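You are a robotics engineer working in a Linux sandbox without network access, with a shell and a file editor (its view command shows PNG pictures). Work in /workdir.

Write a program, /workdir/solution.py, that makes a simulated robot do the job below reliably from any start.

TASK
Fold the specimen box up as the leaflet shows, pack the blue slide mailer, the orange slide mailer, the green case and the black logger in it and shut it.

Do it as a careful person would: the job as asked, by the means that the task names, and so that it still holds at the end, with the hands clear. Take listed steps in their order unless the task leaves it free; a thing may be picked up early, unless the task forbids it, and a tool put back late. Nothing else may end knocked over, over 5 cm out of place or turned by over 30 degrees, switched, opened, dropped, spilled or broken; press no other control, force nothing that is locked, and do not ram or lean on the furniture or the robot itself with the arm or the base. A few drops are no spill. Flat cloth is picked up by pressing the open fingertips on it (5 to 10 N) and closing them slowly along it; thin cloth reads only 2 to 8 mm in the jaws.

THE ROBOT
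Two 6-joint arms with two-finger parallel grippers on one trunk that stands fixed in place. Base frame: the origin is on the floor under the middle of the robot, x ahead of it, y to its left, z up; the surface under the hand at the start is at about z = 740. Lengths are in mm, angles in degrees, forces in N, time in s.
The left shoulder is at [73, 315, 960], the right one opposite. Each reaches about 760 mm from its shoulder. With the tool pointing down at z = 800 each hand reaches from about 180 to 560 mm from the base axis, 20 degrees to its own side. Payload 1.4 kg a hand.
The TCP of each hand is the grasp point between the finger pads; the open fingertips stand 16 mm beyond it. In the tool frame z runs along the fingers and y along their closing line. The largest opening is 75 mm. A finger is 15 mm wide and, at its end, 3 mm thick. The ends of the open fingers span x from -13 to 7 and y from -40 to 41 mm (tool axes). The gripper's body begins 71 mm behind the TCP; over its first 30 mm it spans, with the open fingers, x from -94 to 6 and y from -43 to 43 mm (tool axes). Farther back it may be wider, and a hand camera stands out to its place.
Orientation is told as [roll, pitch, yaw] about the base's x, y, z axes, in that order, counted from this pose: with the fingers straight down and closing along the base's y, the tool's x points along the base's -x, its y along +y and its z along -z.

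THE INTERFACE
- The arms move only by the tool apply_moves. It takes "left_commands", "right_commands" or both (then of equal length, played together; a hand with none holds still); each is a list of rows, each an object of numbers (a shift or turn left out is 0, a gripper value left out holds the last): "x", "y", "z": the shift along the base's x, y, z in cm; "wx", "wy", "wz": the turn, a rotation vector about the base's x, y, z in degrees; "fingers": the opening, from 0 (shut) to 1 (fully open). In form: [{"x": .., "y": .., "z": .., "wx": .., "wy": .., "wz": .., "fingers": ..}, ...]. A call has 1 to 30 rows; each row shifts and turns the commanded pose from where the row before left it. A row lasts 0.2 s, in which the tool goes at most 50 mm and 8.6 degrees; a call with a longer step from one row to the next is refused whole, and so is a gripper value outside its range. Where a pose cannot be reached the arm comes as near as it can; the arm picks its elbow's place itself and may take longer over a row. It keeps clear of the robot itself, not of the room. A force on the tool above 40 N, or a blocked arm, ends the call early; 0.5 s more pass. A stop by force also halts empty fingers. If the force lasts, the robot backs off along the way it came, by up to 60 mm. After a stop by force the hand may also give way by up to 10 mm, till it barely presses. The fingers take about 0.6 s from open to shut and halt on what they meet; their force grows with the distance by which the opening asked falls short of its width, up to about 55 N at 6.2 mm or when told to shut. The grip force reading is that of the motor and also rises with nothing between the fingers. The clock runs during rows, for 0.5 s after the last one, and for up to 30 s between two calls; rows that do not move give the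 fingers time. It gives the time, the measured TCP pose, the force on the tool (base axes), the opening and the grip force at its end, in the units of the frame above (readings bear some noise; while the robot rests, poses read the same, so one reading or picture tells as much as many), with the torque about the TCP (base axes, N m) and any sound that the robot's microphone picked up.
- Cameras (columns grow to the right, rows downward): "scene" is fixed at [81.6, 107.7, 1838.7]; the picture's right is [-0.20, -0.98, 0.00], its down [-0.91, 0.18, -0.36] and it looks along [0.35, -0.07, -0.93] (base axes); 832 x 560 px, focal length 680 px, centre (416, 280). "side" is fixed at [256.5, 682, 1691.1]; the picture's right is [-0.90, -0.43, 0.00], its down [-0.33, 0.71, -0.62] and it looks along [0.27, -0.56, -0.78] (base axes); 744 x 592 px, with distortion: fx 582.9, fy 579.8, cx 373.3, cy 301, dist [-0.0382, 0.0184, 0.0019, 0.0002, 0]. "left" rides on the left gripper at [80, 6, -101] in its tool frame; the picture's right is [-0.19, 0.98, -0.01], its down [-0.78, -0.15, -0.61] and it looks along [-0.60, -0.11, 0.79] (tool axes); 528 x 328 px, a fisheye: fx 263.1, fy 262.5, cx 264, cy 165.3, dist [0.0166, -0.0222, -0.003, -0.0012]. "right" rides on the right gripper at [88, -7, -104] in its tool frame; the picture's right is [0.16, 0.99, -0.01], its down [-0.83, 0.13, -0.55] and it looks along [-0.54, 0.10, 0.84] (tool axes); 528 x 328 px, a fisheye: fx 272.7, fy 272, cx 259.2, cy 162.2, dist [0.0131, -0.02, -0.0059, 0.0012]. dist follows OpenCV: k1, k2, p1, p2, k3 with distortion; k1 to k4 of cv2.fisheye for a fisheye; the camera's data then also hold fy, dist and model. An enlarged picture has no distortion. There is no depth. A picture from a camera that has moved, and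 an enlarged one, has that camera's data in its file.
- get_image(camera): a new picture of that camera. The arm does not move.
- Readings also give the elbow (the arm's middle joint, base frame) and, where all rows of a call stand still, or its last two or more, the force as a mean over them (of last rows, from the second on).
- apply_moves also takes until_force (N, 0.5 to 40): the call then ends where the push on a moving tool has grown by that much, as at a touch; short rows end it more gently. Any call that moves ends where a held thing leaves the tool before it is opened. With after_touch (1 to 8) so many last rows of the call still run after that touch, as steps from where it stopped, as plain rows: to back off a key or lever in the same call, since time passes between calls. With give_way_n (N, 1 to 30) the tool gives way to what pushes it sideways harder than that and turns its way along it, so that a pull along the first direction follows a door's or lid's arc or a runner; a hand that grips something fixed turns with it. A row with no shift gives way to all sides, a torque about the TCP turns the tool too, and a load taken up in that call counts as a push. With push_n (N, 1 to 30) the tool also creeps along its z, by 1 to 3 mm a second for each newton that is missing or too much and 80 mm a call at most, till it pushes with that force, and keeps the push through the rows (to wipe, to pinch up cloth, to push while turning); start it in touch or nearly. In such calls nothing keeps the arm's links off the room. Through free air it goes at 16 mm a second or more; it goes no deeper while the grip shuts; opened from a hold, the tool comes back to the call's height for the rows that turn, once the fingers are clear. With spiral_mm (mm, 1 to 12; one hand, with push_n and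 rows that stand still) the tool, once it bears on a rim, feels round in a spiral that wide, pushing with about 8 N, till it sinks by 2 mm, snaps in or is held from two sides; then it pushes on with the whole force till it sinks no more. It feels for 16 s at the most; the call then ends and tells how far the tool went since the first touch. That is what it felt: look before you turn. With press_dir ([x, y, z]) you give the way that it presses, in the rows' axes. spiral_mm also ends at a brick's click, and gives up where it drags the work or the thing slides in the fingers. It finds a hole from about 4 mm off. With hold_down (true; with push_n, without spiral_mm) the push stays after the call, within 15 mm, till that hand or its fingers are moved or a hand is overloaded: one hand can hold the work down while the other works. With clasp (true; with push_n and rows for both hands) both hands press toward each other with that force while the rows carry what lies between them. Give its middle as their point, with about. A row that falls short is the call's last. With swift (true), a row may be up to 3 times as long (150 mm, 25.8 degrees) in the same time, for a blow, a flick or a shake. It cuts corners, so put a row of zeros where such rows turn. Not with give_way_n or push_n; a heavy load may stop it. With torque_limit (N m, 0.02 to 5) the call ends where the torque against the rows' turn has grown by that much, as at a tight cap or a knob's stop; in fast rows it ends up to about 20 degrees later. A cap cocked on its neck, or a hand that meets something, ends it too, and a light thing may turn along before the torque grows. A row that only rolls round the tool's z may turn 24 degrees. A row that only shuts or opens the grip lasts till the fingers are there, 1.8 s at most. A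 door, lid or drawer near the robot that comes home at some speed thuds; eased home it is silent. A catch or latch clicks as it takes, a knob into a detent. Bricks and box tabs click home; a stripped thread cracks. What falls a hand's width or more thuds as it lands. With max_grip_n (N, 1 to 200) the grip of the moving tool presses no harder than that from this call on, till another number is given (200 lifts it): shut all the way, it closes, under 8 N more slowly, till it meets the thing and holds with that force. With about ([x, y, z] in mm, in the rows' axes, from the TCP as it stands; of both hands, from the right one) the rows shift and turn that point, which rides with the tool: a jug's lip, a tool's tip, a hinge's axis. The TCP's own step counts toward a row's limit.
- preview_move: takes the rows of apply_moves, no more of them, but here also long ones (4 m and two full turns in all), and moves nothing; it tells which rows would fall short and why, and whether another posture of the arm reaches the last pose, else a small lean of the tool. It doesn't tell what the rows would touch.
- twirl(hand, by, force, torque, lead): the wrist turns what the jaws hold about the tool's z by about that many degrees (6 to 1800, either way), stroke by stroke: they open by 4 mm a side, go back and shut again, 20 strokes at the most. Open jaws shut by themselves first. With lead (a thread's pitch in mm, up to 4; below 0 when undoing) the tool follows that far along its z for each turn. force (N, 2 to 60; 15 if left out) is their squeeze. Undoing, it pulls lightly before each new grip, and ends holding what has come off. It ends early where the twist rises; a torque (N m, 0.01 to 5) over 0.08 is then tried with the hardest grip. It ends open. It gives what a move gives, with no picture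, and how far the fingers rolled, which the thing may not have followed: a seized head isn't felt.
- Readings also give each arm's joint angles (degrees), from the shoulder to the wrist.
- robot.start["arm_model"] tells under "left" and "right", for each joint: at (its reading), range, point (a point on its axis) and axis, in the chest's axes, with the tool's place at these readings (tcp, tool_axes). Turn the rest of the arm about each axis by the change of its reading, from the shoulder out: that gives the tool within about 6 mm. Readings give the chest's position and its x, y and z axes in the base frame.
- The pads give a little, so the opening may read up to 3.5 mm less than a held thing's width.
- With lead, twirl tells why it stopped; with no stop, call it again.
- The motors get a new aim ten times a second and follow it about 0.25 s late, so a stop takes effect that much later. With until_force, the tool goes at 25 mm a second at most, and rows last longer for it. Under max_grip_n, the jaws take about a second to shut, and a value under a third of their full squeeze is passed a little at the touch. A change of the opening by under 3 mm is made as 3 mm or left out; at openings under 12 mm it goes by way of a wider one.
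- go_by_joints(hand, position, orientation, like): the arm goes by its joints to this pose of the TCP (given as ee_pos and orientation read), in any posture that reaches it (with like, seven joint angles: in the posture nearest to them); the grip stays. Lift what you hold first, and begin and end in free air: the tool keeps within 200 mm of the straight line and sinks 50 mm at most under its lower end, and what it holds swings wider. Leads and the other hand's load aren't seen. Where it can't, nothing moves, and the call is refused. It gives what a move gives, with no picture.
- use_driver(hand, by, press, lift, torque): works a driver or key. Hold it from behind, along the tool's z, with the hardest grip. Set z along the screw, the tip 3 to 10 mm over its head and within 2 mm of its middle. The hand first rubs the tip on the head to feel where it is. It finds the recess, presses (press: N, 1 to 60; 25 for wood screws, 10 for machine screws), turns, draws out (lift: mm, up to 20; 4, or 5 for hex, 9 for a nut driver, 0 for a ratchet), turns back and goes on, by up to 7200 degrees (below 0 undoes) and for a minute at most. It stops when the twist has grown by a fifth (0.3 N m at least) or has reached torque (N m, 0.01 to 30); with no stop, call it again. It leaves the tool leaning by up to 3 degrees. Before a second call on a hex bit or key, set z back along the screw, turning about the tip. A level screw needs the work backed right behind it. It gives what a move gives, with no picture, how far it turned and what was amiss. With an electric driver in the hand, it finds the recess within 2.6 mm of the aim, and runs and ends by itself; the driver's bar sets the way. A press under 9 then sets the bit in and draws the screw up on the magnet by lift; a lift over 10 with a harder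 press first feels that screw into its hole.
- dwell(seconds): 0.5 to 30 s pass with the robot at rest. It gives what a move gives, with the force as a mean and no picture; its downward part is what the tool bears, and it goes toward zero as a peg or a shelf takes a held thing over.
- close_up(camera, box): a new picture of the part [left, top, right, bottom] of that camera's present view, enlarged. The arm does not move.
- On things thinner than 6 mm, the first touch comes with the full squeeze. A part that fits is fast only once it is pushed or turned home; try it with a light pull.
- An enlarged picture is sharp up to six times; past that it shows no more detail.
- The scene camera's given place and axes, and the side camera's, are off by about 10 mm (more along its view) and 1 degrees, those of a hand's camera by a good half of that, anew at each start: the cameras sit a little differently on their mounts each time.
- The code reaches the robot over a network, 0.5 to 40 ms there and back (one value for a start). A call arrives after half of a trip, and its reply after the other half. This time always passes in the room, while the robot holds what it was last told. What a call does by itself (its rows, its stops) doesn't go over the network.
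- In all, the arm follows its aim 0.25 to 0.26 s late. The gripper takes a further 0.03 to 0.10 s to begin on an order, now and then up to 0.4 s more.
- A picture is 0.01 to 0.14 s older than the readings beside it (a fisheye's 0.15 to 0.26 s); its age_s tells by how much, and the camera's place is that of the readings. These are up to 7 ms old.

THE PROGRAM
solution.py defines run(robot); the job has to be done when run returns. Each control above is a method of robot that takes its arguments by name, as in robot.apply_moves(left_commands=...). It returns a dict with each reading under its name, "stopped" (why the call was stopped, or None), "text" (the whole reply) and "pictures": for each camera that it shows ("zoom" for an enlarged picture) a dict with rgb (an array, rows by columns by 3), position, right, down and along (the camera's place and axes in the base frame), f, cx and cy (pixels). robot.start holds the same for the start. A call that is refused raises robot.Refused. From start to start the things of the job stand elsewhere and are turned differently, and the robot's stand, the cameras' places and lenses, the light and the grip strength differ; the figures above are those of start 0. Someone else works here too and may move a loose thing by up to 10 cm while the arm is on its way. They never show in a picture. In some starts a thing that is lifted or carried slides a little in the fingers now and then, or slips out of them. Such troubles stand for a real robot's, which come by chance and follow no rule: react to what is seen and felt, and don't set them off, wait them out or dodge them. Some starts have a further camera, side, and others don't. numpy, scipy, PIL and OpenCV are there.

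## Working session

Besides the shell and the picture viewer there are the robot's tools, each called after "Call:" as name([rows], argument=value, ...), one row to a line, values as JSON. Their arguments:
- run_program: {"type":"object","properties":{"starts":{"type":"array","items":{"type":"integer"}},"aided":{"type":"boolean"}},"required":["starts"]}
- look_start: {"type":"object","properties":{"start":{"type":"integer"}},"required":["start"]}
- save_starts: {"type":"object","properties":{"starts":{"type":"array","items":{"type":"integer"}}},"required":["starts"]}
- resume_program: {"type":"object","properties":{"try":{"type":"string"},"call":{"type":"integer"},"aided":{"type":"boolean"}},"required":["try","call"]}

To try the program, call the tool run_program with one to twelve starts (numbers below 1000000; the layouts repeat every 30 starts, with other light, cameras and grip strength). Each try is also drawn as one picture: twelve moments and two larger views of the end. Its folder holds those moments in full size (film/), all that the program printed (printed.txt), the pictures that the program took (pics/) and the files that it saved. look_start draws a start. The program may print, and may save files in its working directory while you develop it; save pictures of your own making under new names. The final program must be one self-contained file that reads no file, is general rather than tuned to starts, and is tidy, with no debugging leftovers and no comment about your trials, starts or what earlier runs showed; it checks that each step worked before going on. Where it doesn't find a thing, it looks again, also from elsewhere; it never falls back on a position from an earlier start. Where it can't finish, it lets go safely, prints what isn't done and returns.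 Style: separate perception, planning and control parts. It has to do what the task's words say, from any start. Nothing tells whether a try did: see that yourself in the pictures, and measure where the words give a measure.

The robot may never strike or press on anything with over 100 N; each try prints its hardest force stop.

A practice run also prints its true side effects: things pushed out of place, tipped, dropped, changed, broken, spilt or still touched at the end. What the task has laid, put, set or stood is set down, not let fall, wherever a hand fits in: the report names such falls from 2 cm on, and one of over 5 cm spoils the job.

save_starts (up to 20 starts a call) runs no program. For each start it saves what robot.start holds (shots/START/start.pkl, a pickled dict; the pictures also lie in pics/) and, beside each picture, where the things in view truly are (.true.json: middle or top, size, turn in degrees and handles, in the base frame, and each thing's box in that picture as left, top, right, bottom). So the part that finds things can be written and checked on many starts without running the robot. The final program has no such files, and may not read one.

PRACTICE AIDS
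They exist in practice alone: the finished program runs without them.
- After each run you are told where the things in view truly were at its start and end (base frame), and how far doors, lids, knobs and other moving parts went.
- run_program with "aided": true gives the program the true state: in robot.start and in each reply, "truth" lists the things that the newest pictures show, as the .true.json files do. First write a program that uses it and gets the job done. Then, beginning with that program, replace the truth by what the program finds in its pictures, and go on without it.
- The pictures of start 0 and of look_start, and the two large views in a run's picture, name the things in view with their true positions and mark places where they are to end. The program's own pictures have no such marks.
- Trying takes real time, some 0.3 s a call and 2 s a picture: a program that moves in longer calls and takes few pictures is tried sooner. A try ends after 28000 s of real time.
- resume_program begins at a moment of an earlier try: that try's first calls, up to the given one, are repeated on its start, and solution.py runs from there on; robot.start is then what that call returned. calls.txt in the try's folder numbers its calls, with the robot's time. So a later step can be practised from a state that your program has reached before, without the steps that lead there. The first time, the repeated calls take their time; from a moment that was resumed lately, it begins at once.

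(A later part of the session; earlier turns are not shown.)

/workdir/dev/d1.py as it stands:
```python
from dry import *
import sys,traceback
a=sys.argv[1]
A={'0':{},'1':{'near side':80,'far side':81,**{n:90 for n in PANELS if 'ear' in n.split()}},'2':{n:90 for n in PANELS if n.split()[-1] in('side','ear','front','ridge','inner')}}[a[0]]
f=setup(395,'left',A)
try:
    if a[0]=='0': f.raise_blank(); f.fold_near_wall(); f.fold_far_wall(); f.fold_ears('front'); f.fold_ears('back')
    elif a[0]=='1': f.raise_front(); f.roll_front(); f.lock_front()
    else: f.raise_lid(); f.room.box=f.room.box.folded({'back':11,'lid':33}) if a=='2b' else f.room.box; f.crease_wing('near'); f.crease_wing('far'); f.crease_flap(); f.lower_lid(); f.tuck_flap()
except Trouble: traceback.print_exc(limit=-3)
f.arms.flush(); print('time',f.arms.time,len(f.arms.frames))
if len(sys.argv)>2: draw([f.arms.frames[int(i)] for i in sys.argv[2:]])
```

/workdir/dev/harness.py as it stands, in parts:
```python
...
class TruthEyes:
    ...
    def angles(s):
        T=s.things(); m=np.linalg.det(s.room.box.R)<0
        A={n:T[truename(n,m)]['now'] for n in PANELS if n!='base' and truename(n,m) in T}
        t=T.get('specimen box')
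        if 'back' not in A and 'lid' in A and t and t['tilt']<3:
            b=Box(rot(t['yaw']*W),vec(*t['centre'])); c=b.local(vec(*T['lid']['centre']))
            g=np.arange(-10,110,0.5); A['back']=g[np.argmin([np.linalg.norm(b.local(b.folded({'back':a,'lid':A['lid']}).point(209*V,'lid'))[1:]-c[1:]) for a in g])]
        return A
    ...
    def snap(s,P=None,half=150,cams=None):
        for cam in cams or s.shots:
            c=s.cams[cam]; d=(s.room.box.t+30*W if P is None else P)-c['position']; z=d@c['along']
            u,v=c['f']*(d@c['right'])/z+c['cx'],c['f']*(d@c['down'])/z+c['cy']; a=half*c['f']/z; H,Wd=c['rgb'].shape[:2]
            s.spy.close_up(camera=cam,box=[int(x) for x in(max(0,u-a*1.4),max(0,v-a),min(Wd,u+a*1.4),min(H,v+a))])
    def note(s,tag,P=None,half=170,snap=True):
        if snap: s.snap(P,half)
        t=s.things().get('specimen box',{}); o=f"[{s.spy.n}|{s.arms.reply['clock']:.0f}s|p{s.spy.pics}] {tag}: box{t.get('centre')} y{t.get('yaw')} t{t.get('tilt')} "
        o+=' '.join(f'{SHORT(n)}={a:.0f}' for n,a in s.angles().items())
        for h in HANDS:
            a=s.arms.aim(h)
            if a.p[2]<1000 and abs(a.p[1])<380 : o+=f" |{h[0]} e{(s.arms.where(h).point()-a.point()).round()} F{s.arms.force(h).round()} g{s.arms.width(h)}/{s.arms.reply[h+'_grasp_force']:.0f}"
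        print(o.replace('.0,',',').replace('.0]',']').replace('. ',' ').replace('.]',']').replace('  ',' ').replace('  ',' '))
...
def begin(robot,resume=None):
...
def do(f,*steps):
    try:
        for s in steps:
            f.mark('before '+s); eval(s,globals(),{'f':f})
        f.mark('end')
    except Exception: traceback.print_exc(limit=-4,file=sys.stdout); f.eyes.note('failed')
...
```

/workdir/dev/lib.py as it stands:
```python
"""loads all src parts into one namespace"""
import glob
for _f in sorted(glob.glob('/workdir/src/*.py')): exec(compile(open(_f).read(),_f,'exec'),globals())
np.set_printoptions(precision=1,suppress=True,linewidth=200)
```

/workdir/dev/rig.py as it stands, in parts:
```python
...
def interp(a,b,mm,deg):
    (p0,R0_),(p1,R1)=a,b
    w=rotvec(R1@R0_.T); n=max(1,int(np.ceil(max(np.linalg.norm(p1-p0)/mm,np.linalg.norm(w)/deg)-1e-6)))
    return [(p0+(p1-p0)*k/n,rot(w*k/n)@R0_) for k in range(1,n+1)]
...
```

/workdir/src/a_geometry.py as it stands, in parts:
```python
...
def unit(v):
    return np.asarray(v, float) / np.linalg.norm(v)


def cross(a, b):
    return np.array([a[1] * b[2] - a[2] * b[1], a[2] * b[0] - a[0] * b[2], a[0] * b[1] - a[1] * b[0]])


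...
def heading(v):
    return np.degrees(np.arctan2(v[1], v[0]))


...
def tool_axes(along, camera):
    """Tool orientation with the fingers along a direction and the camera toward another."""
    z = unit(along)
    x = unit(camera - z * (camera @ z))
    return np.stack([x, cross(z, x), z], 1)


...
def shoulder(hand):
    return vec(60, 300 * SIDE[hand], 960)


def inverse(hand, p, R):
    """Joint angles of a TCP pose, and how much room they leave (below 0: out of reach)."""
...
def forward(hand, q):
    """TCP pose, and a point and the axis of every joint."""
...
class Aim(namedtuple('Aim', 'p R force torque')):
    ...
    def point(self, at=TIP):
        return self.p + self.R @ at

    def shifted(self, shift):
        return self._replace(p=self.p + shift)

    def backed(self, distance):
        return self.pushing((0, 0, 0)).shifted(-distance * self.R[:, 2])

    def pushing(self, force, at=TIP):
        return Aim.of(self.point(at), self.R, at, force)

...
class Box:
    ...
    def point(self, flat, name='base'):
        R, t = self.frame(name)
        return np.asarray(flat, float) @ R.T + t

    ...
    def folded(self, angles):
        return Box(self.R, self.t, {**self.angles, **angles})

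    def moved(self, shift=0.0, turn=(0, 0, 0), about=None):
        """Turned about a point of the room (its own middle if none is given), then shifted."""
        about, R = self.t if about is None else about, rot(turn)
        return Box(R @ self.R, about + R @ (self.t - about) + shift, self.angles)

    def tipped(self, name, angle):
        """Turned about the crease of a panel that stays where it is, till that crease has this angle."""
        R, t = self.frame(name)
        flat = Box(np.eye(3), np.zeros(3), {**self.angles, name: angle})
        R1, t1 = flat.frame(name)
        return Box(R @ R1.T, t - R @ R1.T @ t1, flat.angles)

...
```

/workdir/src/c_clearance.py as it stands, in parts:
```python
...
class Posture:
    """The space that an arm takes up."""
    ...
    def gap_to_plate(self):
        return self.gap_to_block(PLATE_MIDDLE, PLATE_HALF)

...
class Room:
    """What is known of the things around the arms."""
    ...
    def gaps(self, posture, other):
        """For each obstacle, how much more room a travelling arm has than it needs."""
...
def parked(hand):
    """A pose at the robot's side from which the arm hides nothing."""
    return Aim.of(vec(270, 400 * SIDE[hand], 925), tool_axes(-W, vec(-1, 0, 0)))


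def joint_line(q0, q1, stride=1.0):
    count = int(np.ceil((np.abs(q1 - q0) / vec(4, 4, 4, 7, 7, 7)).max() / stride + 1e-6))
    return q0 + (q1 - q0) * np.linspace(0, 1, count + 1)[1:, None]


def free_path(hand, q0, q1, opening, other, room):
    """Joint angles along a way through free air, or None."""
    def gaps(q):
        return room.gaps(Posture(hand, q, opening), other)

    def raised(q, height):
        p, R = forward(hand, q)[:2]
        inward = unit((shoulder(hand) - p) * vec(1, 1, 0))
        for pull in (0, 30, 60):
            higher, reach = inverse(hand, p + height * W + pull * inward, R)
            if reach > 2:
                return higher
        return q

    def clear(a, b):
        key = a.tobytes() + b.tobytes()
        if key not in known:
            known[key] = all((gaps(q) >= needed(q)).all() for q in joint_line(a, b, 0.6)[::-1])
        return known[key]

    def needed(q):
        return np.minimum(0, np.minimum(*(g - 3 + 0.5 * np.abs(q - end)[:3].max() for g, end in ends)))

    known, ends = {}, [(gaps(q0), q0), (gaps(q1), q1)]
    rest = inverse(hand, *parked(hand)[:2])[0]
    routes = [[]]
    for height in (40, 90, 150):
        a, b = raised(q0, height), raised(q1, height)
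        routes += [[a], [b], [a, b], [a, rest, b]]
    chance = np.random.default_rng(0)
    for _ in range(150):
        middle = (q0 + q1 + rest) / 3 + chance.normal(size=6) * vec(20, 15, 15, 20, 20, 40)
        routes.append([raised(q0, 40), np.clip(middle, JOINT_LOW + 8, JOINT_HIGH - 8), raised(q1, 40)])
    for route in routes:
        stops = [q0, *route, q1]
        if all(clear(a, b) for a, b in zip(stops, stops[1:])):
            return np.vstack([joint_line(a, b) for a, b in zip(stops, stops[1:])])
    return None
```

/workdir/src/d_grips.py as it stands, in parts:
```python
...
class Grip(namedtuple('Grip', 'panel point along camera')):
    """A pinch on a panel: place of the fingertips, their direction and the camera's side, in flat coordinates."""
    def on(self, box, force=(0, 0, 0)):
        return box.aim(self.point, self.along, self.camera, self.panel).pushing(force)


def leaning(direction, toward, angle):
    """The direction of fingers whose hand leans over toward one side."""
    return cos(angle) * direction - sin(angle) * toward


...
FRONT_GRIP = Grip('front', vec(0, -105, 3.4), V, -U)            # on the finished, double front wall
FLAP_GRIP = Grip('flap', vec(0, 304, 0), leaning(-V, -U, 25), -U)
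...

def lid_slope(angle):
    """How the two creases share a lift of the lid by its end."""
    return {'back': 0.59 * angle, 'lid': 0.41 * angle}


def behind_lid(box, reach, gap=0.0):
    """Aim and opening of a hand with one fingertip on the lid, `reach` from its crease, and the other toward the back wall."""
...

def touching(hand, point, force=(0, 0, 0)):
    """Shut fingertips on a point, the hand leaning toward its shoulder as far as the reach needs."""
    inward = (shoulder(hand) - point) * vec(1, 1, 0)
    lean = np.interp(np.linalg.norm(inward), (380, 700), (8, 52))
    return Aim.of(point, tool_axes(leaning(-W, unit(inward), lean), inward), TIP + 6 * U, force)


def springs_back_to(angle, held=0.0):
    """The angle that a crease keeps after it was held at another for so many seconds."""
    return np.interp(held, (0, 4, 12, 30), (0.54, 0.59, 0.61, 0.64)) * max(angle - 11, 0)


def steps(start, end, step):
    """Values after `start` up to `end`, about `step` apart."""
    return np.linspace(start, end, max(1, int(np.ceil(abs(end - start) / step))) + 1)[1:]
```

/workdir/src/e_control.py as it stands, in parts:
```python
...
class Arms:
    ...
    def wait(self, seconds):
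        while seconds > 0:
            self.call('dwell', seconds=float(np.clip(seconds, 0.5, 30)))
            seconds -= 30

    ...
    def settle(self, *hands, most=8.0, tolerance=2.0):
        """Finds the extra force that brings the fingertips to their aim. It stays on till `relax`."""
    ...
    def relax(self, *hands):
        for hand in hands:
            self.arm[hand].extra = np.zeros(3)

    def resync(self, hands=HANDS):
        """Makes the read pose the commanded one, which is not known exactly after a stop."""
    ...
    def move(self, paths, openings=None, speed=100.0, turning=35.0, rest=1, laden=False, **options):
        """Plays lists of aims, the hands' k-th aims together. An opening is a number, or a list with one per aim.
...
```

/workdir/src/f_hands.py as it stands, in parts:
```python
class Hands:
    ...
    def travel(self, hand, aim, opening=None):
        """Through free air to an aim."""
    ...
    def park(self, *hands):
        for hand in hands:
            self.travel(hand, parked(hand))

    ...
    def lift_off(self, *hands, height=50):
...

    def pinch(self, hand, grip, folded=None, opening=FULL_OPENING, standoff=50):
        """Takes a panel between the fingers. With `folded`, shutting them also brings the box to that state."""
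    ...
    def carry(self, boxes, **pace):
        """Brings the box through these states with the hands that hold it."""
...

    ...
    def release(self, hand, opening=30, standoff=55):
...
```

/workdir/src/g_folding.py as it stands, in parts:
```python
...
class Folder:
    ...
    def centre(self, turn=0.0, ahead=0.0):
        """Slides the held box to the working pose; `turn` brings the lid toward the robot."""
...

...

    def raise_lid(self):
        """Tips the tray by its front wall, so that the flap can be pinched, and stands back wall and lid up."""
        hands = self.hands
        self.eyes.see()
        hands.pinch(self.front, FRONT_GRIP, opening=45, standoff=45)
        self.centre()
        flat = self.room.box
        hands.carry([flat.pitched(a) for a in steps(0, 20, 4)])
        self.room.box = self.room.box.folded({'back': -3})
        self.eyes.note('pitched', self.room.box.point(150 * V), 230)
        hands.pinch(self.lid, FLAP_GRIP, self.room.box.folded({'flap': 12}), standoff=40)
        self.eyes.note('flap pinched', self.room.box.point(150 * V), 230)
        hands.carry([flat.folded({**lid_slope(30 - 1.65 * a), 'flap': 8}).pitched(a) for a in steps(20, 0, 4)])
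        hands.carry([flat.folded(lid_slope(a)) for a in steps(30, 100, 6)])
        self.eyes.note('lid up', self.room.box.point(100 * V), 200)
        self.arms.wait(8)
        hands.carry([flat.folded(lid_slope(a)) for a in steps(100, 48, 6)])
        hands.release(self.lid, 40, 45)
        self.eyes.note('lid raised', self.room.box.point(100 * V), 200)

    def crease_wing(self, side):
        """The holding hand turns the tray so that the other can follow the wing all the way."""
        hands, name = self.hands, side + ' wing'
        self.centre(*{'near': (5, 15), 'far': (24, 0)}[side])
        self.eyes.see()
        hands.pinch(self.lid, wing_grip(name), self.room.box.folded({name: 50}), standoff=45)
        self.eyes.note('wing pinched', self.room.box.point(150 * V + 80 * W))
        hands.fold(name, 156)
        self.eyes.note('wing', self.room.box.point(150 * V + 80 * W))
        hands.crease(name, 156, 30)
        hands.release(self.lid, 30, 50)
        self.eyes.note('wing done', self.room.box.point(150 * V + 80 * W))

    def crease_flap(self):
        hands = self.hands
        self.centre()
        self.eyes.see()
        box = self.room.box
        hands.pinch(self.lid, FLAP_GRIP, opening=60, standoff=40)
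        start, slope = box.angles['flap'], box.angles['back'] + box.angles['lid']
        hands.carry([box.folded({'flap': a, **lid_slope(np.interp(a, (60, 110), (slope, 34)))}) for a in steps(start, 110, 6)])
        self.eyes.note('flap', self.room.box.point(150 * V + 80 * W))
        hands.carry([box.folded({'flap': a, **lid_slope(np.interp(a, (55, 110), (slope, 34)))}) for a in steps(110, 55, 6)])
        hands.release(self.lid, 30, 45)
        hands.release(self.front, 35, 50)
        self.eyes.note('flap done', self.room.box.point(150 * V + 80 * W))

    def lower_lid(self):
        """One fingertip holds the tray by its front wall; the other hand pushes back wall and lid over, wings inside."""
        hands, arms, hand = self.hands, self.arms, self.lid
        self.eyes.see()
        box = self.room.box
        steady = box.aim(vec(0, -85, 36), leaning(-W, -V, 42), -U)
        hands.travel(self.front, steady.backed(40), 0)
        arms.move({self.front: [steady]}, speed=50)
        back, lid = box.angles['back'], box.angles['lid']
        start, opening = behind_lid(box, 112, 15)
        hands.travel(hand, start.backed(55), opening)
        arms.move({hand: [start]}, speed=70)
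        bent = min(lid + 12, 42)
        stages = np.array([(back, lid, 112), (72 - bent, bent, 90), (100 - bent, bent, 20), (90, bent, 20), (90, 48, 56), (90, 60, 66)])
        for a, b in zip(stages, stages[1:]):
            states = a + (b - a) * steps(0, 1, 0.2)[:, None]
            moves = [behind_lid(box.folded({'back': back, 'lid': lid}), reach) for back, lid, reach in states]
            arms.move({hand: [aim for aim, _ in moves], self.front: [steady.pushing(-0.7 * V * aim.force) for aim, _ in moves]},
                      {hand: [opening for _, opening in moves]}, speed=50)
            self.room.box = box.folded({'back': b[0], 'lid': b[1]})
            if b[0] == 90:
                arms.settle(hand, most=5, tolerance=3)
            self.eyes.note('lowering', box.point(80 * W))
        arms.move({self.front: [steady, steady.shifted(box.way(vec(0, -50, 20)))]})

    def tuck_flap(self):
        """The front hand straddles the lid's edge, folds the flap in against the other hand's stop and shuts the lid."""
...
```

View /workdir/pics/m.png

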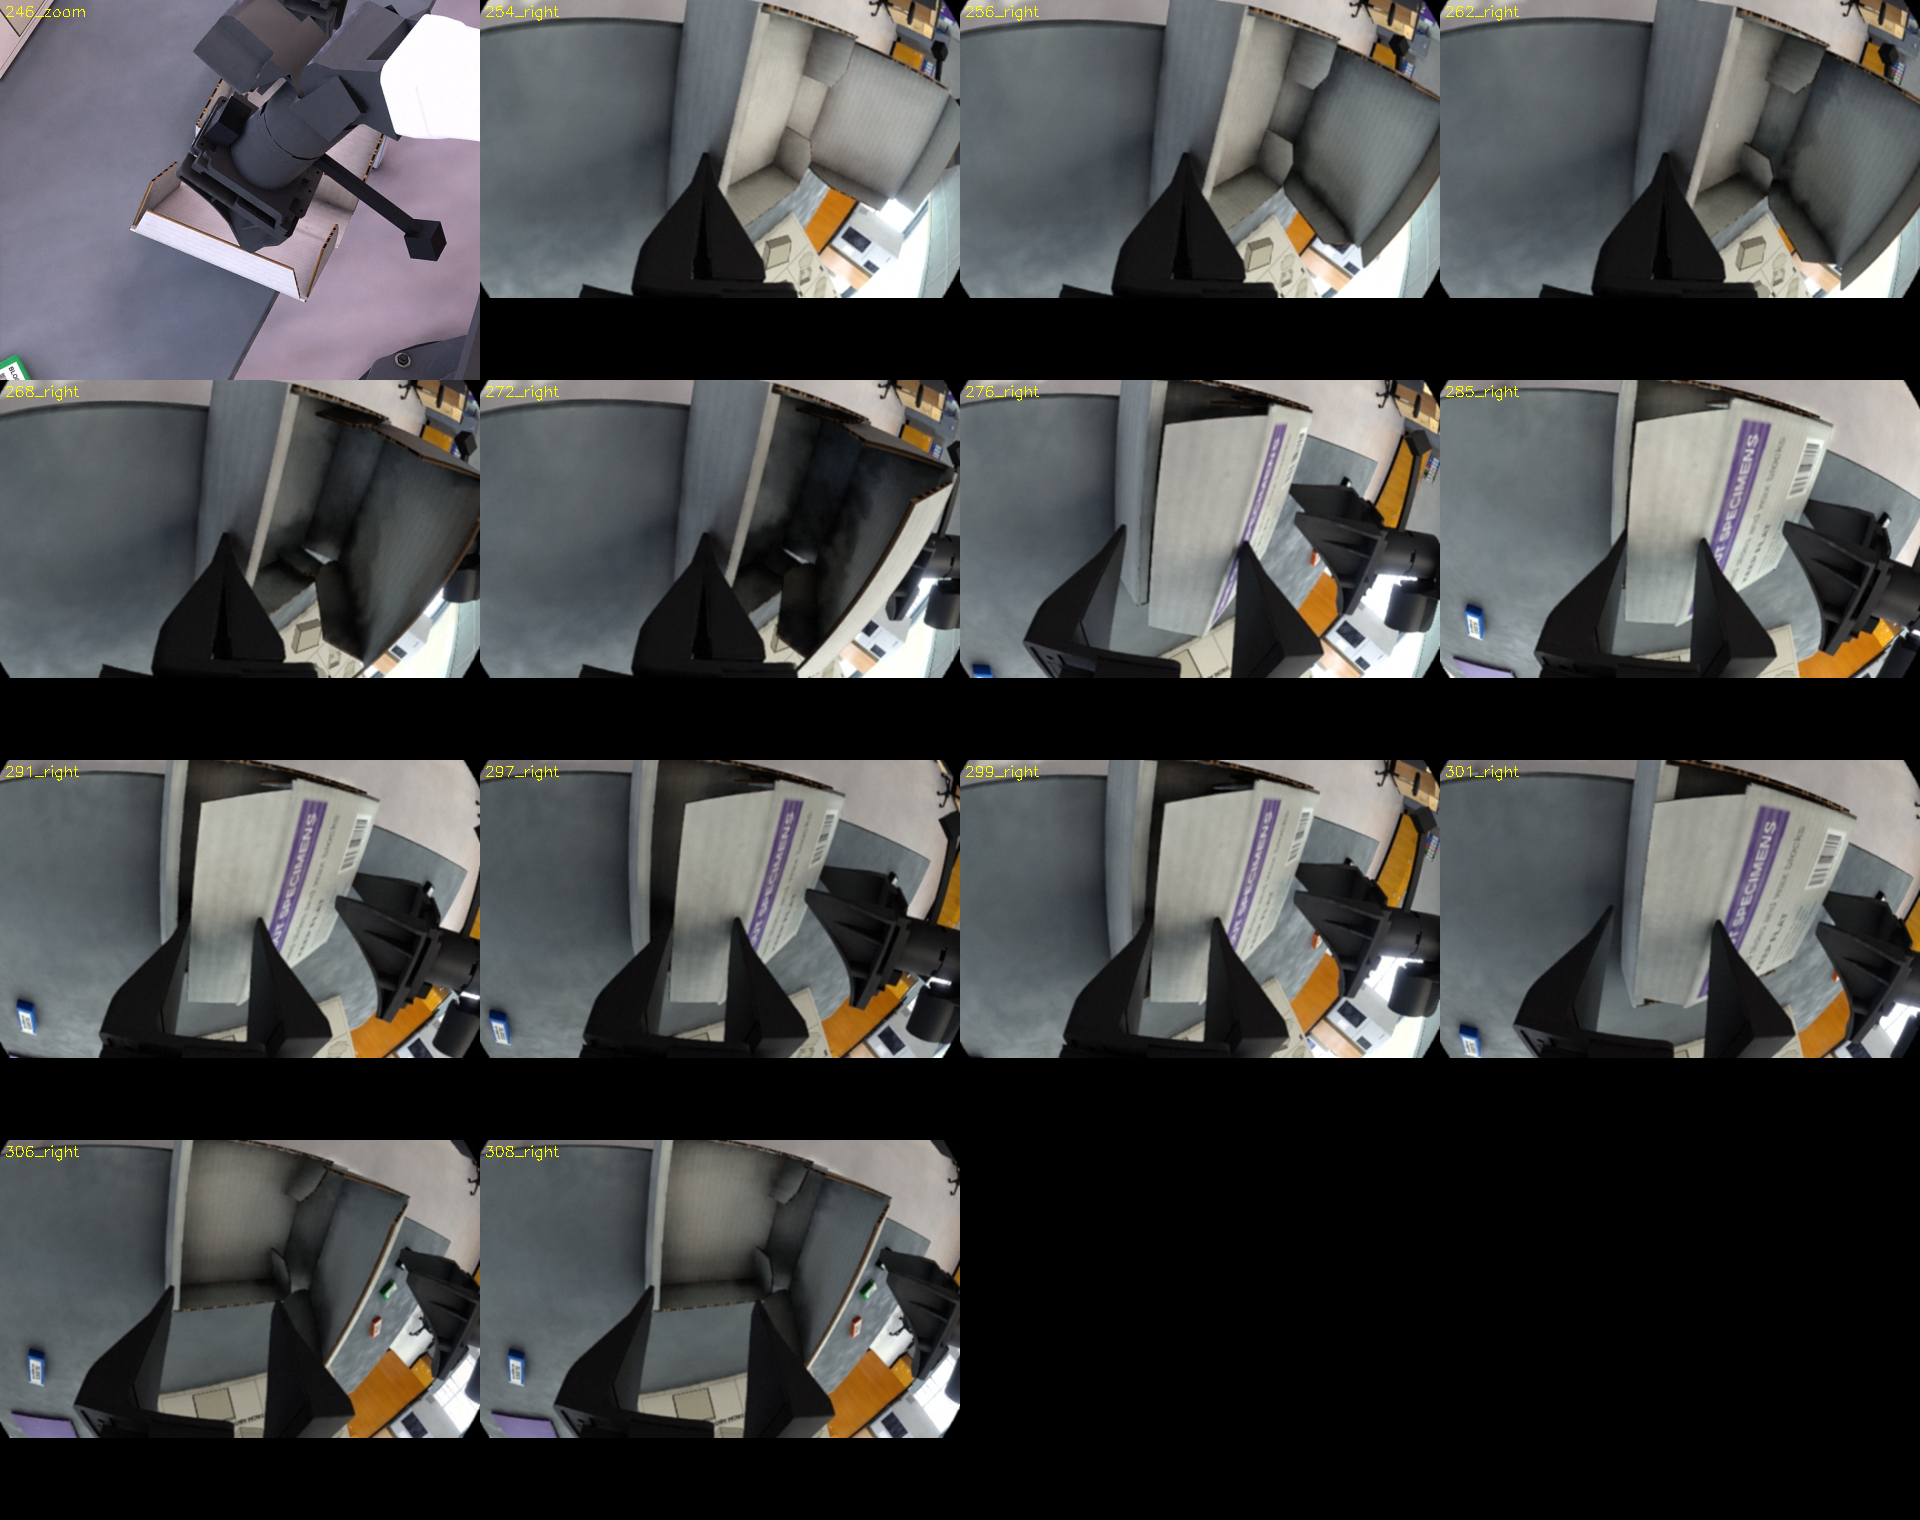

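```bash
cd /workdir
python3 - <<'E'
s=open('src/g_folding.py').read()
a=s.index("    def raise_lid(self):"); b=s.index("    def crease_wing(")
s=s[:a]+'''    def raise_back(self):
        """Stands the tray on its back wall, which the table holds flat, and sets it down again with the lid raised."""
        hands, hand = self.hands, self.lid
        hands.park(self.front)
        self.eyes.see()
        hands.pinch(hand, FRONT_GRIP._replace(along=leaning(V, -U, 28)), opening=45, standoff=45)
        self.centre()
        flat, grip = self.room.box, hands.grips[hand]

        def standing(angle, force):
            aim = grip.on(flat.tipped('back', angle))
            return aim.pushing(-force * W, (flat.point(125 * V) - aim.p) @ aim.R)

        rest = springs_back_to(90, 20)
        self.arms.move({hand: [standing(a, 0.12 * a) for a in steps(0, 90, 6)]})
        self.room.box = flat.tipped('back', 90)
        self.eyes.note('standing', flat.point(100 * V), 200)
        self.arms.wait(20)
        self.arms.move({hand: [standing(a, np.interp(a, (rest, 90), (0, 10))) for a in steps(90, 0, 6)]})
        self.room.box = flat.folded({'back': rest})
        hands.release(hand, 45, 55)
        hands.park(hand)
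        self.eyes.note('lid raised', flat.point(100 * V), 200)
        self.eyes.see()
        hands.pinch(self.front, FRONT_GRIP, opening=45, standoff=45)

'''+s[b:]
a=s.index("    def crease_flap(self):")
s=s[:a]+'''    def crease_flap(self):
        hands = self.hands
        self.centre()
        self.eyes.see()
        box = self.room.box
        hands.pinch(self.lid, FLAP_GRIP, opening=60, standoff=40)
        start, back = box.angles['flap'], box.angles['back']
        low = back - 10
        hands.carry([box.folded({'flap': a, 'back': np.interp(a, (60, 110), (back, low))}) for a in steps(start, 110, 6)])
        self.eyes.note('flap', self.room.box.point(150 * V + 80 * W))
        hands.carry([box.folded({'flap': a, 'back': np.interp(a, (55, 110), (back, low))}) for a in steps(110, 55, 6)])
        hands.release(self.lid, 30, 45)
        hands.release(self.front, 35, 50)
        self.eyes.note('flap done', self.room.box.point(150 * V + 80 * W))

    def lower_lid(self):
        """One hand stops the tray; the other pushes the back wall up with one finger and the lid over with the other."""
        hands, arms, hand = self.hands, self.arms, self.lid
        self.eyes.see()
        box = self.room.box
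        steady = box.aim(vec(0, -85, 38), leaning(-W, -V, 42), -U)
        hands.travel(self.front, steady.backed(40), 0)
        arms.move({self.front: [steady]}, speed=50)
        back, lid = box.angles['back'], max(box.angles['lid'], 10)
        start, opening = behind_lid(box.folded({'lid': lid}), 12, 0)
        hands.travel(hand, start.backed(60), opening)
        arms.move({hand: [start.backed(10)]}, speed=70)
        stages = np.array([(back, lid, 12, 0), (90, lid, 12, 6), (90, 40, 45, 4), (90, 62, 62, 3), (88, 66, 62, 0)])
        for a, b in zip(stages, stages[1:]):
            states = a + (b - a) * steps(0, 1, 0.2)[:, None]
            moves = [behind_lid(box.folded({'back': back, 'lid': lid}), *rest) for back, lid, *rest in states]
            arms.move({hand: [aim for aim, _ in moves], self.front: [steady.pushing(-V * aim.force) for aim, _ in moves]},
                      {hand: [opening for _, opening in moves]}, speed=40)
            self.room.box = box.folded({'back': b[0], 'lid': b[1]})
            self.eyes.note('lowering', box.point(80 * W))
        arms.move({self.front: [steady, steady.shifted(box.way(vec(0, -50, 20)))]})

    def tuck_flap(self):
        """The front hand straddles the lid's edge, folds the flap in against the other hand's stop and shuts the lid."""
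        hands, arms, hand = self.hands, self.arms, self.front
        self.eyes.see()
        box = self.room.box

        def straddle(lid, flap, push=0.0, reach=28):
            """One fingertip lies on the lid and the other on the flap."""
            state = box.folded({'lid': lid, 'flap': flap})
            top, face = state.point(vec(0, 255, -CARD), 'lid'), state.point(vec(0, 285.5 + reach, -CARD), 'flap')
            along = cross(box.way(U), top - face)
            R = tool_axes(along * -np.sign(along[2]), box.way(-U))
            return Aim.of((top + face) / 2, R, force=state.way(vec(0, -push, 1), 'lid')), np.linalg.norm(top - face)

        def play(moves, **others):
            arms.move({hand: [aim for aim, _ in moves], **others}, {hand: [opening for _, opening in moves]}, speed=40)

        lid, flap = box.angles['lid'], box.angles['flap']
        level = 180 - box.angles['back']
        start, opening = straddle(lid, flap)
        hands.travel(hand, start.backed(45), opening)
        arms.move({hand: [start]}, speed=40)
        self.eyes.note('taken', box.point(60 * W))
        stop = arms.aim(self.lid).pushing(0 * W)
        lower_tip = TIP - np.sign(stop.R[2, 1]) * arms.arm[self.lid].opening / 2 * V
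        for a, b, push in ((flap, 80, 3), (80, 95, 5), (95, 106, 6)):
            play([straddle(level - 22, angle, push) for angle in steps(a, b, 5)], **{self.lid: [stop.pushing(box.way(-push * V), lower_tip)]})
            self.eyes.note('flap in', box.point(60 * W))
        arms.settle(*HANDS, most=5)
        self.eyes.note(f'flap in {arms.arm[hand].extra.round(1)} {arms.arm[self.lid].extra.round(1)}', box.point(60 * W))
        play([straddle(level - a, 106, 6, np.interp(a, (11, 18), (20, 28))) for a in steps(22, 11, 3)])
        self.eyes.note('tucked', box.point(60 * W))
        arms.relax(*HANDS)
        R = tool_axes(box.way(leaning(-W, -V, 20)), box.way(-U))
        inner_tip = TIP + np.sign(R[:, 1] @ box.way(V)) * 30 * V
        down = [Aim.of(box.folded({'back': 90, 'lid': a}).point(vec(0, 258, -CARD), 'lid'), R, inner_tip, -force * W)
                for a, force in ((80, 2), (85, 4), (90, 6), (90, 14))]
        arms.move({hand: down, self.lid: [stop]}, {hand: [60]}, speed=30)
        self.room.box = box.folded({'back': 90, 'lid': 90, 'flap': 90})
        self.eyes.note('shut', box.point(60 * W))
        arms.move({self.lid: [stop.backed(100)]})
        arms.wait(20)
        hands.lift_off(hand, height=110)
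        self.eyes.note('off', box.point(60 * W))
        arms.wait(10)
        self.eyes.note('later', box.point(60 * W))
'''
open('src/g_folding.py','w').write(s)
s=open('src/d_grips.py').read()
a=s.index("def lid_slope"); b=s.index("def touching(")
s=s[:a]+'''def behind_lid(box, reach, push):
    """Aim and opening of a hand that pushes the back wall with one fingertip and has the other on the lid."""
    wall, lid = box.point(vec(0, 120, -3), 'back'), box.point(vec(0, 132.5 + reach, -3), 'lid')
    chord = (lid - wall) @ box.R
    lean, opening = min(heading(chord[1:] * (-1, 1)), 72), min(np.linalg.norm(chord) - 3, FULL_OPENING)
    R = tool_axes(box.way(leaning(leaning(-W, V, lean), -U, np.interp(lean, (35, 72), (10, 25)))), box.way(-U))
    lower_tip = TIP - np.sign(R[2, 1]) * (opening / 2 + CARD) * V
    return Aim.of(wall, R, lower_tip, box.way(vec(0, -push, -reach / 30))), opening


'''+s[b:]
open('src/d_grips.py','w').write(s)
s=open('dev/d1.py').read()
s=s.replace("f.raise_lid(); f.room.box=f.room.box.folded({'back':11,'lid':33}) if a=='2b' else f.room.box;","f.raise_back();")
open('dev/d1.py','w').write(s)
E
cd dev; python3 d1.py 2
```

```text
5 raise_back:220 | l room -22 [   2.   43.  148. -101.   30.   90.]
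6 raise_back:224 | l room -4 [  6.  33. 149. -83.  35.  79.]
17 carry:53<fold:65<crease_wing:239 | l lid -1 fing, l flap -22 body
18 carry:53<fold:65<crease:69 | l lid -1 fing, l flap -22 body
19 carry:53<fold:65<crease:71 | l lid -1 fing, l flap -14 body
23 travel:18<pinch:45<crease_wing:237 | l room -2 [  1.  31.  72.  81.  63. -30.]
26 carry:53<fold:65<crease_wing:239 | l lid -1 fing, l flap -22 body
27 carry:53<fold:65<crease:69 | l lid -1 fing, l flap -22 body
28 carry:53<fold:65<crease:71 | l lid -1 fing, l flap -14 body
time 182.59999999999954 43Traceback (most recent call last):
  File "/workdir/dev/d1.py", line 9, in <module>
    else: f.raise_back(); f.crease_wing('near'); f.crease_wing('far'); f.crease_flap(); f.lower_lid(); f.tuck_flap()
                                                                                        ~~~~~~~~~~~^^
  File "/workdir/src/g_folding.py", line 270, in lower_lid
    hands.travel(hand, start.backed(60), opening)
    ~~~~~~~~~~~~^^^^^^^^^^^^^^^^^^^^^^^^^^^^^^^^^
  File "/workdir/src/f_hands.py", line 15, in travel
    raise Trouble(f'the {hand} hand has no way to {aim.point().round()}')
lib.Trouble: the left hand has no way to [370. 157. 797.]
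```

```bash
cd /workdir/dev && cat > t1.py <<'E'
from dry import *
import itertools
A={n:90 for n in PANELS if n.split()[-1] in('side','ear','front','ridge','inner')}
home=Box(np.eye(3),vec(395,0,741.5)).folded(A)
out=[]
for lean,yaw,du,gu in itertools.product((5,10,15,20,28,35),(0,12,24),(0,15,30),(-30,0,30)):
    g=FRONT_GRIP._replace(along=leaning(V,-U,lean),point=FRONT_GRIP.point+gu*U)
    m=[];pl=[]
    for a in (0,30,60,90):
        b=home.moved(du*U,yaw*W*(a/90)).tipped('back',a); q,r=inverse('left',*g.on(b)[:2]); m.append(r); pl.append(Posture('left',q,10).gap_to_plate())
    r0=inverse('left',*g.on(home).backed(45)[:2])[1]
    out.append((min(m+[r0,min(pl)-16]),lean,yaw,du,gu,np.round(m),round(r0),round(min(pl))))
for o in sorted(out,key=lambda o:-o[0])[:14]: print(o)
b=home.folded({'back':48,'lid':10})
for lean in (55,62,72):
  for side in (0,10,18,25,35,45):
    R=tool_axes(leaning(leaning(-W,V,lean),-U,side),-U); a=Aim.of(b.point(vec(0,125,-3),'back'),R)
    print(lean,side,[ (inverse('left',*a.backed(d)[:2])[0].round(),round(inverse('left',*a.backed(d)[:2])[1]),round(Posture('left',inverse('left',*a.backed(d)[:2])[0],22).gap_to_plate())) for d in (0,60)])
E
python3 t1.py
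```

```text
(np.float64(4.252054051954161), 15, 0, 15, 30, array([ 6., 54., 42.,  4.]), 11, 130)
(np.float64(4.0011324136942505), 20, 0, 30, 30, array([ 9., 57., 45.,  4.]), 20, 137)
(np.float64(3.672960093351037), 10, 0, 30, 0, array([ 4., 51., 38.,  5.]), 12, 124)
(np.float64(2.4692887458174084), 10, 0, 0, 30, array([ 4., 51., 38.,  5.]), 2, 124)
(np.float64(2.0373087048303944), 5, 0, 0, 0, array([ 6., 54., 35.,  2.]), 4, 104)
(np.float64(2.0373087048303944), 5, 0, 30, -30, array([ 6., 54., 35.,  2.]), 13, 104)
(np.float64(1.7824390429566392), 10, 0, 15, 0, array([ 9., 57., 39.,  2.]), 12, 109)
(np.float64(1.5168768477635979), 15, 0, 0, 30, array([12., 60., 42.,  2.]), 11, 115)
(np.float64(1.5168768477635979), 15, 0, 30, 0, array([12., 60., 42.,  2.]), 21, 115)
(np.float64(1.3211804849275381), 15, 0, 30, 30, array([ 1., 47., 41.,  7.]), 11, 145)
(np.float64(1.2630085139687424), 20, 0, 15, 30, array([14., 63., 46.,  1.]), 20, 122)
(np.float64(1.0165922297032353), 5, 0, 15, 0, array([ 1., 47., 35.,  4.]), 4, 119)
(np.float64(-0.7192931818576938), 28, 0, 30, 30, array([22., 70., 50., -1.]), 34, 126)
(np.float64(-0.7300542562784358), 5, 0, 15, -30, array([11., 59., 36., -1.]), 13, 89)
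55 0 [(array([  6.,  46., 108.,  18.,  35.,  10.]), 33, 115), (array([ -2.,  42., 104.,  36.,  35.,  -3.]), 33, 115)]
55 10 [(array([  5.,  40., 123.,  -7.,  38.,  22.]), 36, 94), (array([ -3.,  32., 123.,  11.,  36.,  10.]), 34, 84)]
55 18 [(array([  6.,  37., 133., -26.,  42.,  32.]), 40, 80), (array([ -3.,  27., 136., -10.,  38.,  20.]), 36, 62)]
55 25 [(array([  7.,  36., 141., -42.,  47.,  38.]), 34, 70), (array([ -2.,  25., 146., -28.,  41.,  29.]), 29, 45)]
55 35 [(array([  9.,  39., 150., -64.,  55.,  46.]), 24, 60), (array([  1.,  26., 159., -57.,  48.,  40.]), 16, 25)]
55 45 [(array([ 13.,  45., 156., -84.,  66.,  52.]), 4, 31), (array([  6.,  37., 168., -87.,  60.,  49.]), 1, 2)]
62 0 [(array([  4.,  49., 108.,  16.,  28.,   8.]), 26, 115), (array([ -4.,  47., 102.,  38.,  28.,  -9.]), 26, 115)]
62 10 [(array([  3.,  43., 124., -13.,  31.,  24.]), 29, 94), (array([ -5.,  38., 122.,   9.,  28.,   8.]), 26, 84)]
62 18 [(array([  4.,  42., 134., -35.,  35.,  36.]), 33, 80), (array([ -6.,  33., 136., -16.,  30.,  21.]), 28, 62)]
62 25 [(array([  5.,  42., 141., -52.,  40.,  44.]), 34, 70), (array([ -5.,  32., 147., -38.,  33.,  32.]), 28, 45)]
62 35 [(array([  7.,  46., 149., -75.,  50.,  52.]), 13, 60), (array([ -3.,  36., 159., -69.,  41.,  45.]), 16, 25)]
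62 45 [(array([ 11.,  52., 154., -95.,  61.,  58.]), -7, 28), (array([   2.,   49.,  166., -101.,   53.,   54.]), -13, -12)]
72 0 [(array([  2.,  54., 106.,  13.,  18.,   6.]), 16, 115), (array([ -7.,  56.,  96.,  47.,  19., -21.]), 17, 115)]
72 10 [(array([  1.,  50., 124., -27.,  21.,  31.]), 19, 94), (array([ -8.,  46., 119.,   7.,  18.,   5.]), 16, 84)]
72 18 [(array([  2.,  51., 134., -53.,  26.,  46.]), 24, 81), (array([ -9.,  43., 135., -28.,  20.,  26.]), 18, 62)]
72 25 [(array([  2.,  53., 140., -71.,  32.,  55.]), 17, 71), (array([ -8.,  44., 146., -56.,  24.,  41.]), 22, 45)]
72 35 [(array([  4.,  58., 146., -92.,  43.,  63.]), -4, 58), (array([ -7.,  53., 155., -90.,  33.,  56.]), -2, 25)]
72 45 [(array([   8.,   64.,  151., -109.,   56.,   68.]), -21, 26), (array([  -2.,   66.,  161., -119.,   46.,   65.]), -31, -15)]
```

```bash
cd /workdir/dev && cat > t1.py <<'E'
from dry import *
import itertools
A={n:90 for n in PANELS if n.split()[-1] in('side','ear','front','ridge','inner')}
home=Box(np.eye(3),vec(395,0,741.5)).folded(A)
out=[]
for lean,yaw,du,dv,gu in itertools.product((10,15,20),(-10,-5,0),(0,20),(-60,0,40),(-20,0,20)):
    g=FRONT_GRIP._replace(along=leaning(V,-U,lean),point=FRONT_GRIP.point+gu*U)
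    m=[];pl=[]
    for a in (0,30,60,88):
        k=a/88; b=home.moved(k*vec(du,dv,0),yaw*W*k).tipped('back',a); q,r=inverse('left',*g.on(b)[:2]); m.append(r); pl.append(Posture('left',q,10).gap_to_plate())
    r0=inverse('left',*g.on(home).backed(45)[:2])[1]
    out.append((round(min(m+[r0,min(pl)-16])),lean,yaw,du,dv,gu,np.round(m),round(r0),round(min(pl))))
for o in sorted(out,key=lambda o:-o[0])[:6]: print(o)
for o in sorted([o for o in out if o[2]==0],key=lambda o:-o[0])[:6]: print(o)
for o in sorted([o for o in out if o[2]==-5 and o[4]<=0],key=lambda o:-o[0])[:6]: print(o)
E
python3 t1.py
```

```text
(18, 20, -10, 20, -60, 20, array([22., 63., 45., 18.]), 23, 97)
(15, 15, -5, 20, -60, 20, array([15., 55., 43., 17.]), 15, 105)
(15, 20, -10, 0, -60, 20, array([22., 65., 45., 15.]), 23, 97)
(15, 20, -10, 20, -60, 0, array([29., 71., 45., 15.]), 29, 77)
(14, 10, -5, 20, -60, -20, array([20., 62., 40., 14.]), 19, 74)
(14, 15, -10, 0, -60, 0, array([21., 64., 42., 14.]), 21, 85)
(13, 15, 0, 20, 0, 20, array([15., 61., 42., 13.]), 15, 105)
(12, 10, 0, 20, -60, 0, array([14., 55., 42., 12.]), 12, 94)
(11, 15, 0, 20, -60, 20, array([15., 56., 46., 11.]), 15, 105)
(11, 20, 0, 20, 40, 20, array([22., 73., 43., 11.]), 23, 97)
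(10, 10, 0, 0, 0, 0, array([14., 63., 39., 10.]), 12, 94)
(10, 10, 0, 20, 0, -20, array([20., 66., 39., 10.]), 19, 74)
(15, 15, -5, 20, -60, 20, array([15., 55., 43., 17.]), 15, 105)
(14, 10, -5, 20, -60, -20, array([20., 62., 40., 14.]), 19, 74)
(14, 20, -5, 20, 0, 20, array([22., 69., 43., 14.]), 23, 97)
(13, 15, -5, 0, -60, 20, array([15., 57., 44., 13.]), 15, 105)
(13, 15, -5, 20, -60, 0, array([21., 63., 44., 13.]), 21, 85)
(13, 20, -5, 20, -60, 20, array([22., 63., 48., 13.]), 23, 97)
```

```bash
cd /workdir && python3 - <<'E'
s=open('src/g_folding.py').read()
s=s.replace("FRONT_GRIP._replace(along=leaning(V, -U, 28))","Grip('front', FRONT_GRIP.point + 8 * U, leaning(V, -U, 13), -U)")
s=s.replace("aim = grip.on(flat.tipped('back', angle))\n            return aim.pushing(-force * W, (flat.point(125 * V) - aim.p) @ aim.R)","box = flat.moved(flat.way(vec(15, -20, 0)) * angle / 90, -SIDE[hand] * angle / 22 * W).tipped('back', angle)\n            aim = grip.on(box)\n            return aim.pushing(-force * W, (box.point(125 * V, 'back') - aim.p) @ aim.R)")
open('src/g_folding.py','w').write(s)
s=open('src/d_grips.py').read()
s=s.replace("np.interp(lean, (35, 72), (10, 25))","12")
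open('src/d_grips.py','w').write(s)
E
cd dev; python3 d1.py 2 | grep -v flap; cat > t1.py <<'E'
from dry import *
A={n:90 for n in PANELS if n.split()[-1] in('side','ear','front','ridge','inner','wing')}
b=Box(np.eye(3),vec(395,0,741.5)).folded({**A,'back':48,'flap':55})
r=Room(); r.table=740; r.box=b
s,o=behind_lid(b.folded({'lid':10}),12,0)
for d in (0,30,60,90,120):
    print(d,o,r.gaps(Posture('left',inverse('left',*s.backed(d)[:2])[0],30),Posture('right',inverse('right',*parked('right')[:2])[0],0)).round())
E
python3 t1.py
```

```text
1 travel:18<pinch:45<raise_back:211 | l room -4 [-51.  24.  73.  83.  90. -51.]
5 raise_back:221 | l room -4 [  4.  48. 124. -83.  13.  90.], l ridge -4 fing, l inner -1 fing, l far front ear -3 fing
6 raise_back:225 | l front -3 fing, l ridge -3 fing, l far front ear -0 fing
9 travel:18<park:22<raise_back:228 | l room -4 [ 49.  40.  48.  83. 100.  48.]
23 travel:18<pinch:45<crease_wing:238 | l room -2 [  1.  31.  72.  81.  63. -30.]
time 179.7999999999995 43
0 21.929742647417804 [462.  62. -16. -34.]
30 21.929742647417804 [477.  56.  -7. -21.]
60 21.929742647417804 [492.  50.   2. -16.]
90 21.929742647417804 [494.  44.  11.  -1.]
120 21.929742647417804 [495.  38.  20.  13.]Traceback (most recent call last):
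  File "/workdir/dev/d1.py", line 9, in <module>
    else: f.raise_back(); f.crease_wing('near'); f.crease_wing('far'); f.crease_flap(); f.lower_lid(); f.tuck_flap()
                                                                                        ~~~~~~~~~~~^^
  File "/workdir/src/g_folding.py", line 271, in lower_lid
    hands.travel(hand, start.backed(60), opening)
    ~~~~~~~~~~~~^^^^^^^^^^^^^^^^^^^^^^^^^^^^^^^^^
  File "/workdir/src/f_hands.py", line 15, in travel
    raise Trouble(f'the {hand} hand has no way to {aim.point().round()}')
lib.Trouble: the left hand has no way to [383. 161. 799.]
```

```bash
cd /workdir && python3 - <<'E'
s=open('src/g_folding.py').read()
s=s.replace("FRONT_GRIP.point + 8 * U, leaning(V, -U, 13)","FRONT_GRIP.point + 20 * U, leaning(V, -U, 15)")
s=s.replace("flat.moved(flat.way(vec(15, -20, 0)) * angle / 90, -SIDE[hand] * angle / 22 * W)","flat.moved(U * angle / 4)")
s=s.replace("for a in steps(0, 90, 6)]})\n        self.room.box = flat.tipped('back', 90)","for a in steps(0, 88, 6)]})\n        self.room.box = flat.tipped('back', 88)").replace("(rest, 90), (0, 10))) for a in steps(90, 0, 6)","(rest, 88), (0, 10))) for a in steps(88, 0, 6)")
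s=s.replace("hands.travel(hand, start.backed(60), opening)","hands.travel(hand, start.backed(120), opening)")
open('src/g_folding.py','w').write(s)
s=open('src/c_clearance.py').read()
s=s.replace("if reach > 2:","if reach > 10:").replace("JOINT_LOW + 8, JOINT_HIGH - 8","JOINT_LOW + 10, JOINT_HIGH - 10")
open('src/c_clearance.py','w').write(s)
E
cd dev; python3 d1.py 2 | grep -v "l flap -"; cd ..; cat > solution.py <<'E'
import sys; sys.path.insert(0,'/workdir/dev')
from harness import *
def run(robot):
    f=begin(robot,'035'); f.eyes.shots=('side',); f.arms.resync()
    do(f,"f.raise_back()","f.crease_wing('near')","f.crease_wing('far')","f.crease_flap()","setattr(f.eyes,'shots',('right',))","f.lower_lid()","f.tuck_flap()")
E
python3 - <<'E'
s=open('/workdir/dev/harness.py').read()
s=s.replace("            c=s.cams[cam]; d=","            if cam in HANDS: s.spy.get_image(camera=cam); continue\n            c=s.cams[cam]; d=")
open('/workdir/dev/harness.py','w').write(s)
E
```

```text
time 182.39999999999952 43Traceback (most recent call last):
  File "/workdir/dev/d1.py", line 9, in <module>
    else: f.raise_back(); f.crease_wing('near'); f.crease_wing('far'); f.crease_flap(); f.lower_lid(); f.tuck_flap()
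                                                                                        ~~~~~~~~~~~^^
  File "/workdir/src/g_folding.py", line 271, in lower_lid
    hands.travel(hand, start.backed(120), opening)
    ~~~~~~~~~~~~^^^^^^^^^^^^^^^^^^^^^^^^^^^^^^^^^^
  File "/workdir/src/f_hands.py", line 15, in travel
    raise Trouble(f'the {hand} hand has no way to {aim.point().round()}')
lib.Trouble: the left hand has no way to [370. 217. 817.]
```

```bash
cd /workdir && python3 - <<'E'
s=open('src/c_clearance.py').read()
a=s.index("def free_path(")
s=s[:a]+'''def free_path(hand, q0, q1, opening, other, room):
    """Joint angles along a way through free air, or None. Near its ends it may be as tight as they are."""
    def gaps(q):
        return room.gaps(Posture(hand, q, opening), other)

    def needed(q):
        return np.minimum(0, np.minimum(*(g - 3 + 0.5 * np.abs(q - end)[:3].max() for g, end in ends)))

    def clear(a, b):
        key = a.tobytes() + b.tobytes()
        if key not in known:
            known[key] = all((gaps(q) >= needed(q)).all() for q in chance.permutation(joint_line(a, b, 0.6)))
        return known[key]

    def retreats(q):
        p, R = forward(hand, q)[:2]
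        inward = unit((shoulder(hand) - p) * vec(1, 1, 0))
        found = [q]
        for back, up in ((0, 40), (60, 0), (0, 90), (70, 70), (0, 150)):
            options = (inverse(hand, p - back * R[:, 2] + up * W + pull * inward, R) for pull in (0, 30, 60))
            found += [there for there, reach in options if reach > 10][:1]
        return found

    def length(route):
        return sum(len(joint_line(a, b)) for a, b in zip(route, route[1:]))

    known, ends, chance = {}, [(gaps(q0), q0), (gaps(q1), q1)], np.random.default_rng(0)
    rest = inverse(hand, *parked(hand)[:2])[0]
    pairs = [(a, b) for a in retreats(q0) for b in retreats(q1)]
    detours = (q0 + q1 + rest) / 3 + chance.normal(size=(60, 6)) * vec(20, 15, 15, 20, 20, 40)
    for middle in [[], [rest]] + [[q] for q in np.clip(detours, JOINT_LOW + 10, JOINT_HIGH - 10)]:
        for route in sorted(([q0, a, *middle, b, q1] for a, b in pairs), key=length):
            if all(clear(a, b) for a, b in zip(route, route[1:])):
                return np.vstack([joint_line(a, b) for a, b in zip(route, route[1:]) if a is not b])
    return None
'''
open('src/c_clearance.py','w').write(s)
E
cd dev; time python3 d1.py 2 44 45 46 47 48 52 55 56| grep -v "l flap -"
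```

```text
44 lower_lid:272 | l lid -6 body
45 lower_lid:277 | l lid -1 fing
55 play:298<tuck_flap:313 | r lid -0 fing, r flap -4 fing
56 tuck_flap:320 | r lid -1 fing, r flap -1 fing
time 248.79999999999836 59
real	0m1.956s
user	0m2.024s
sys	0m0.078s
```

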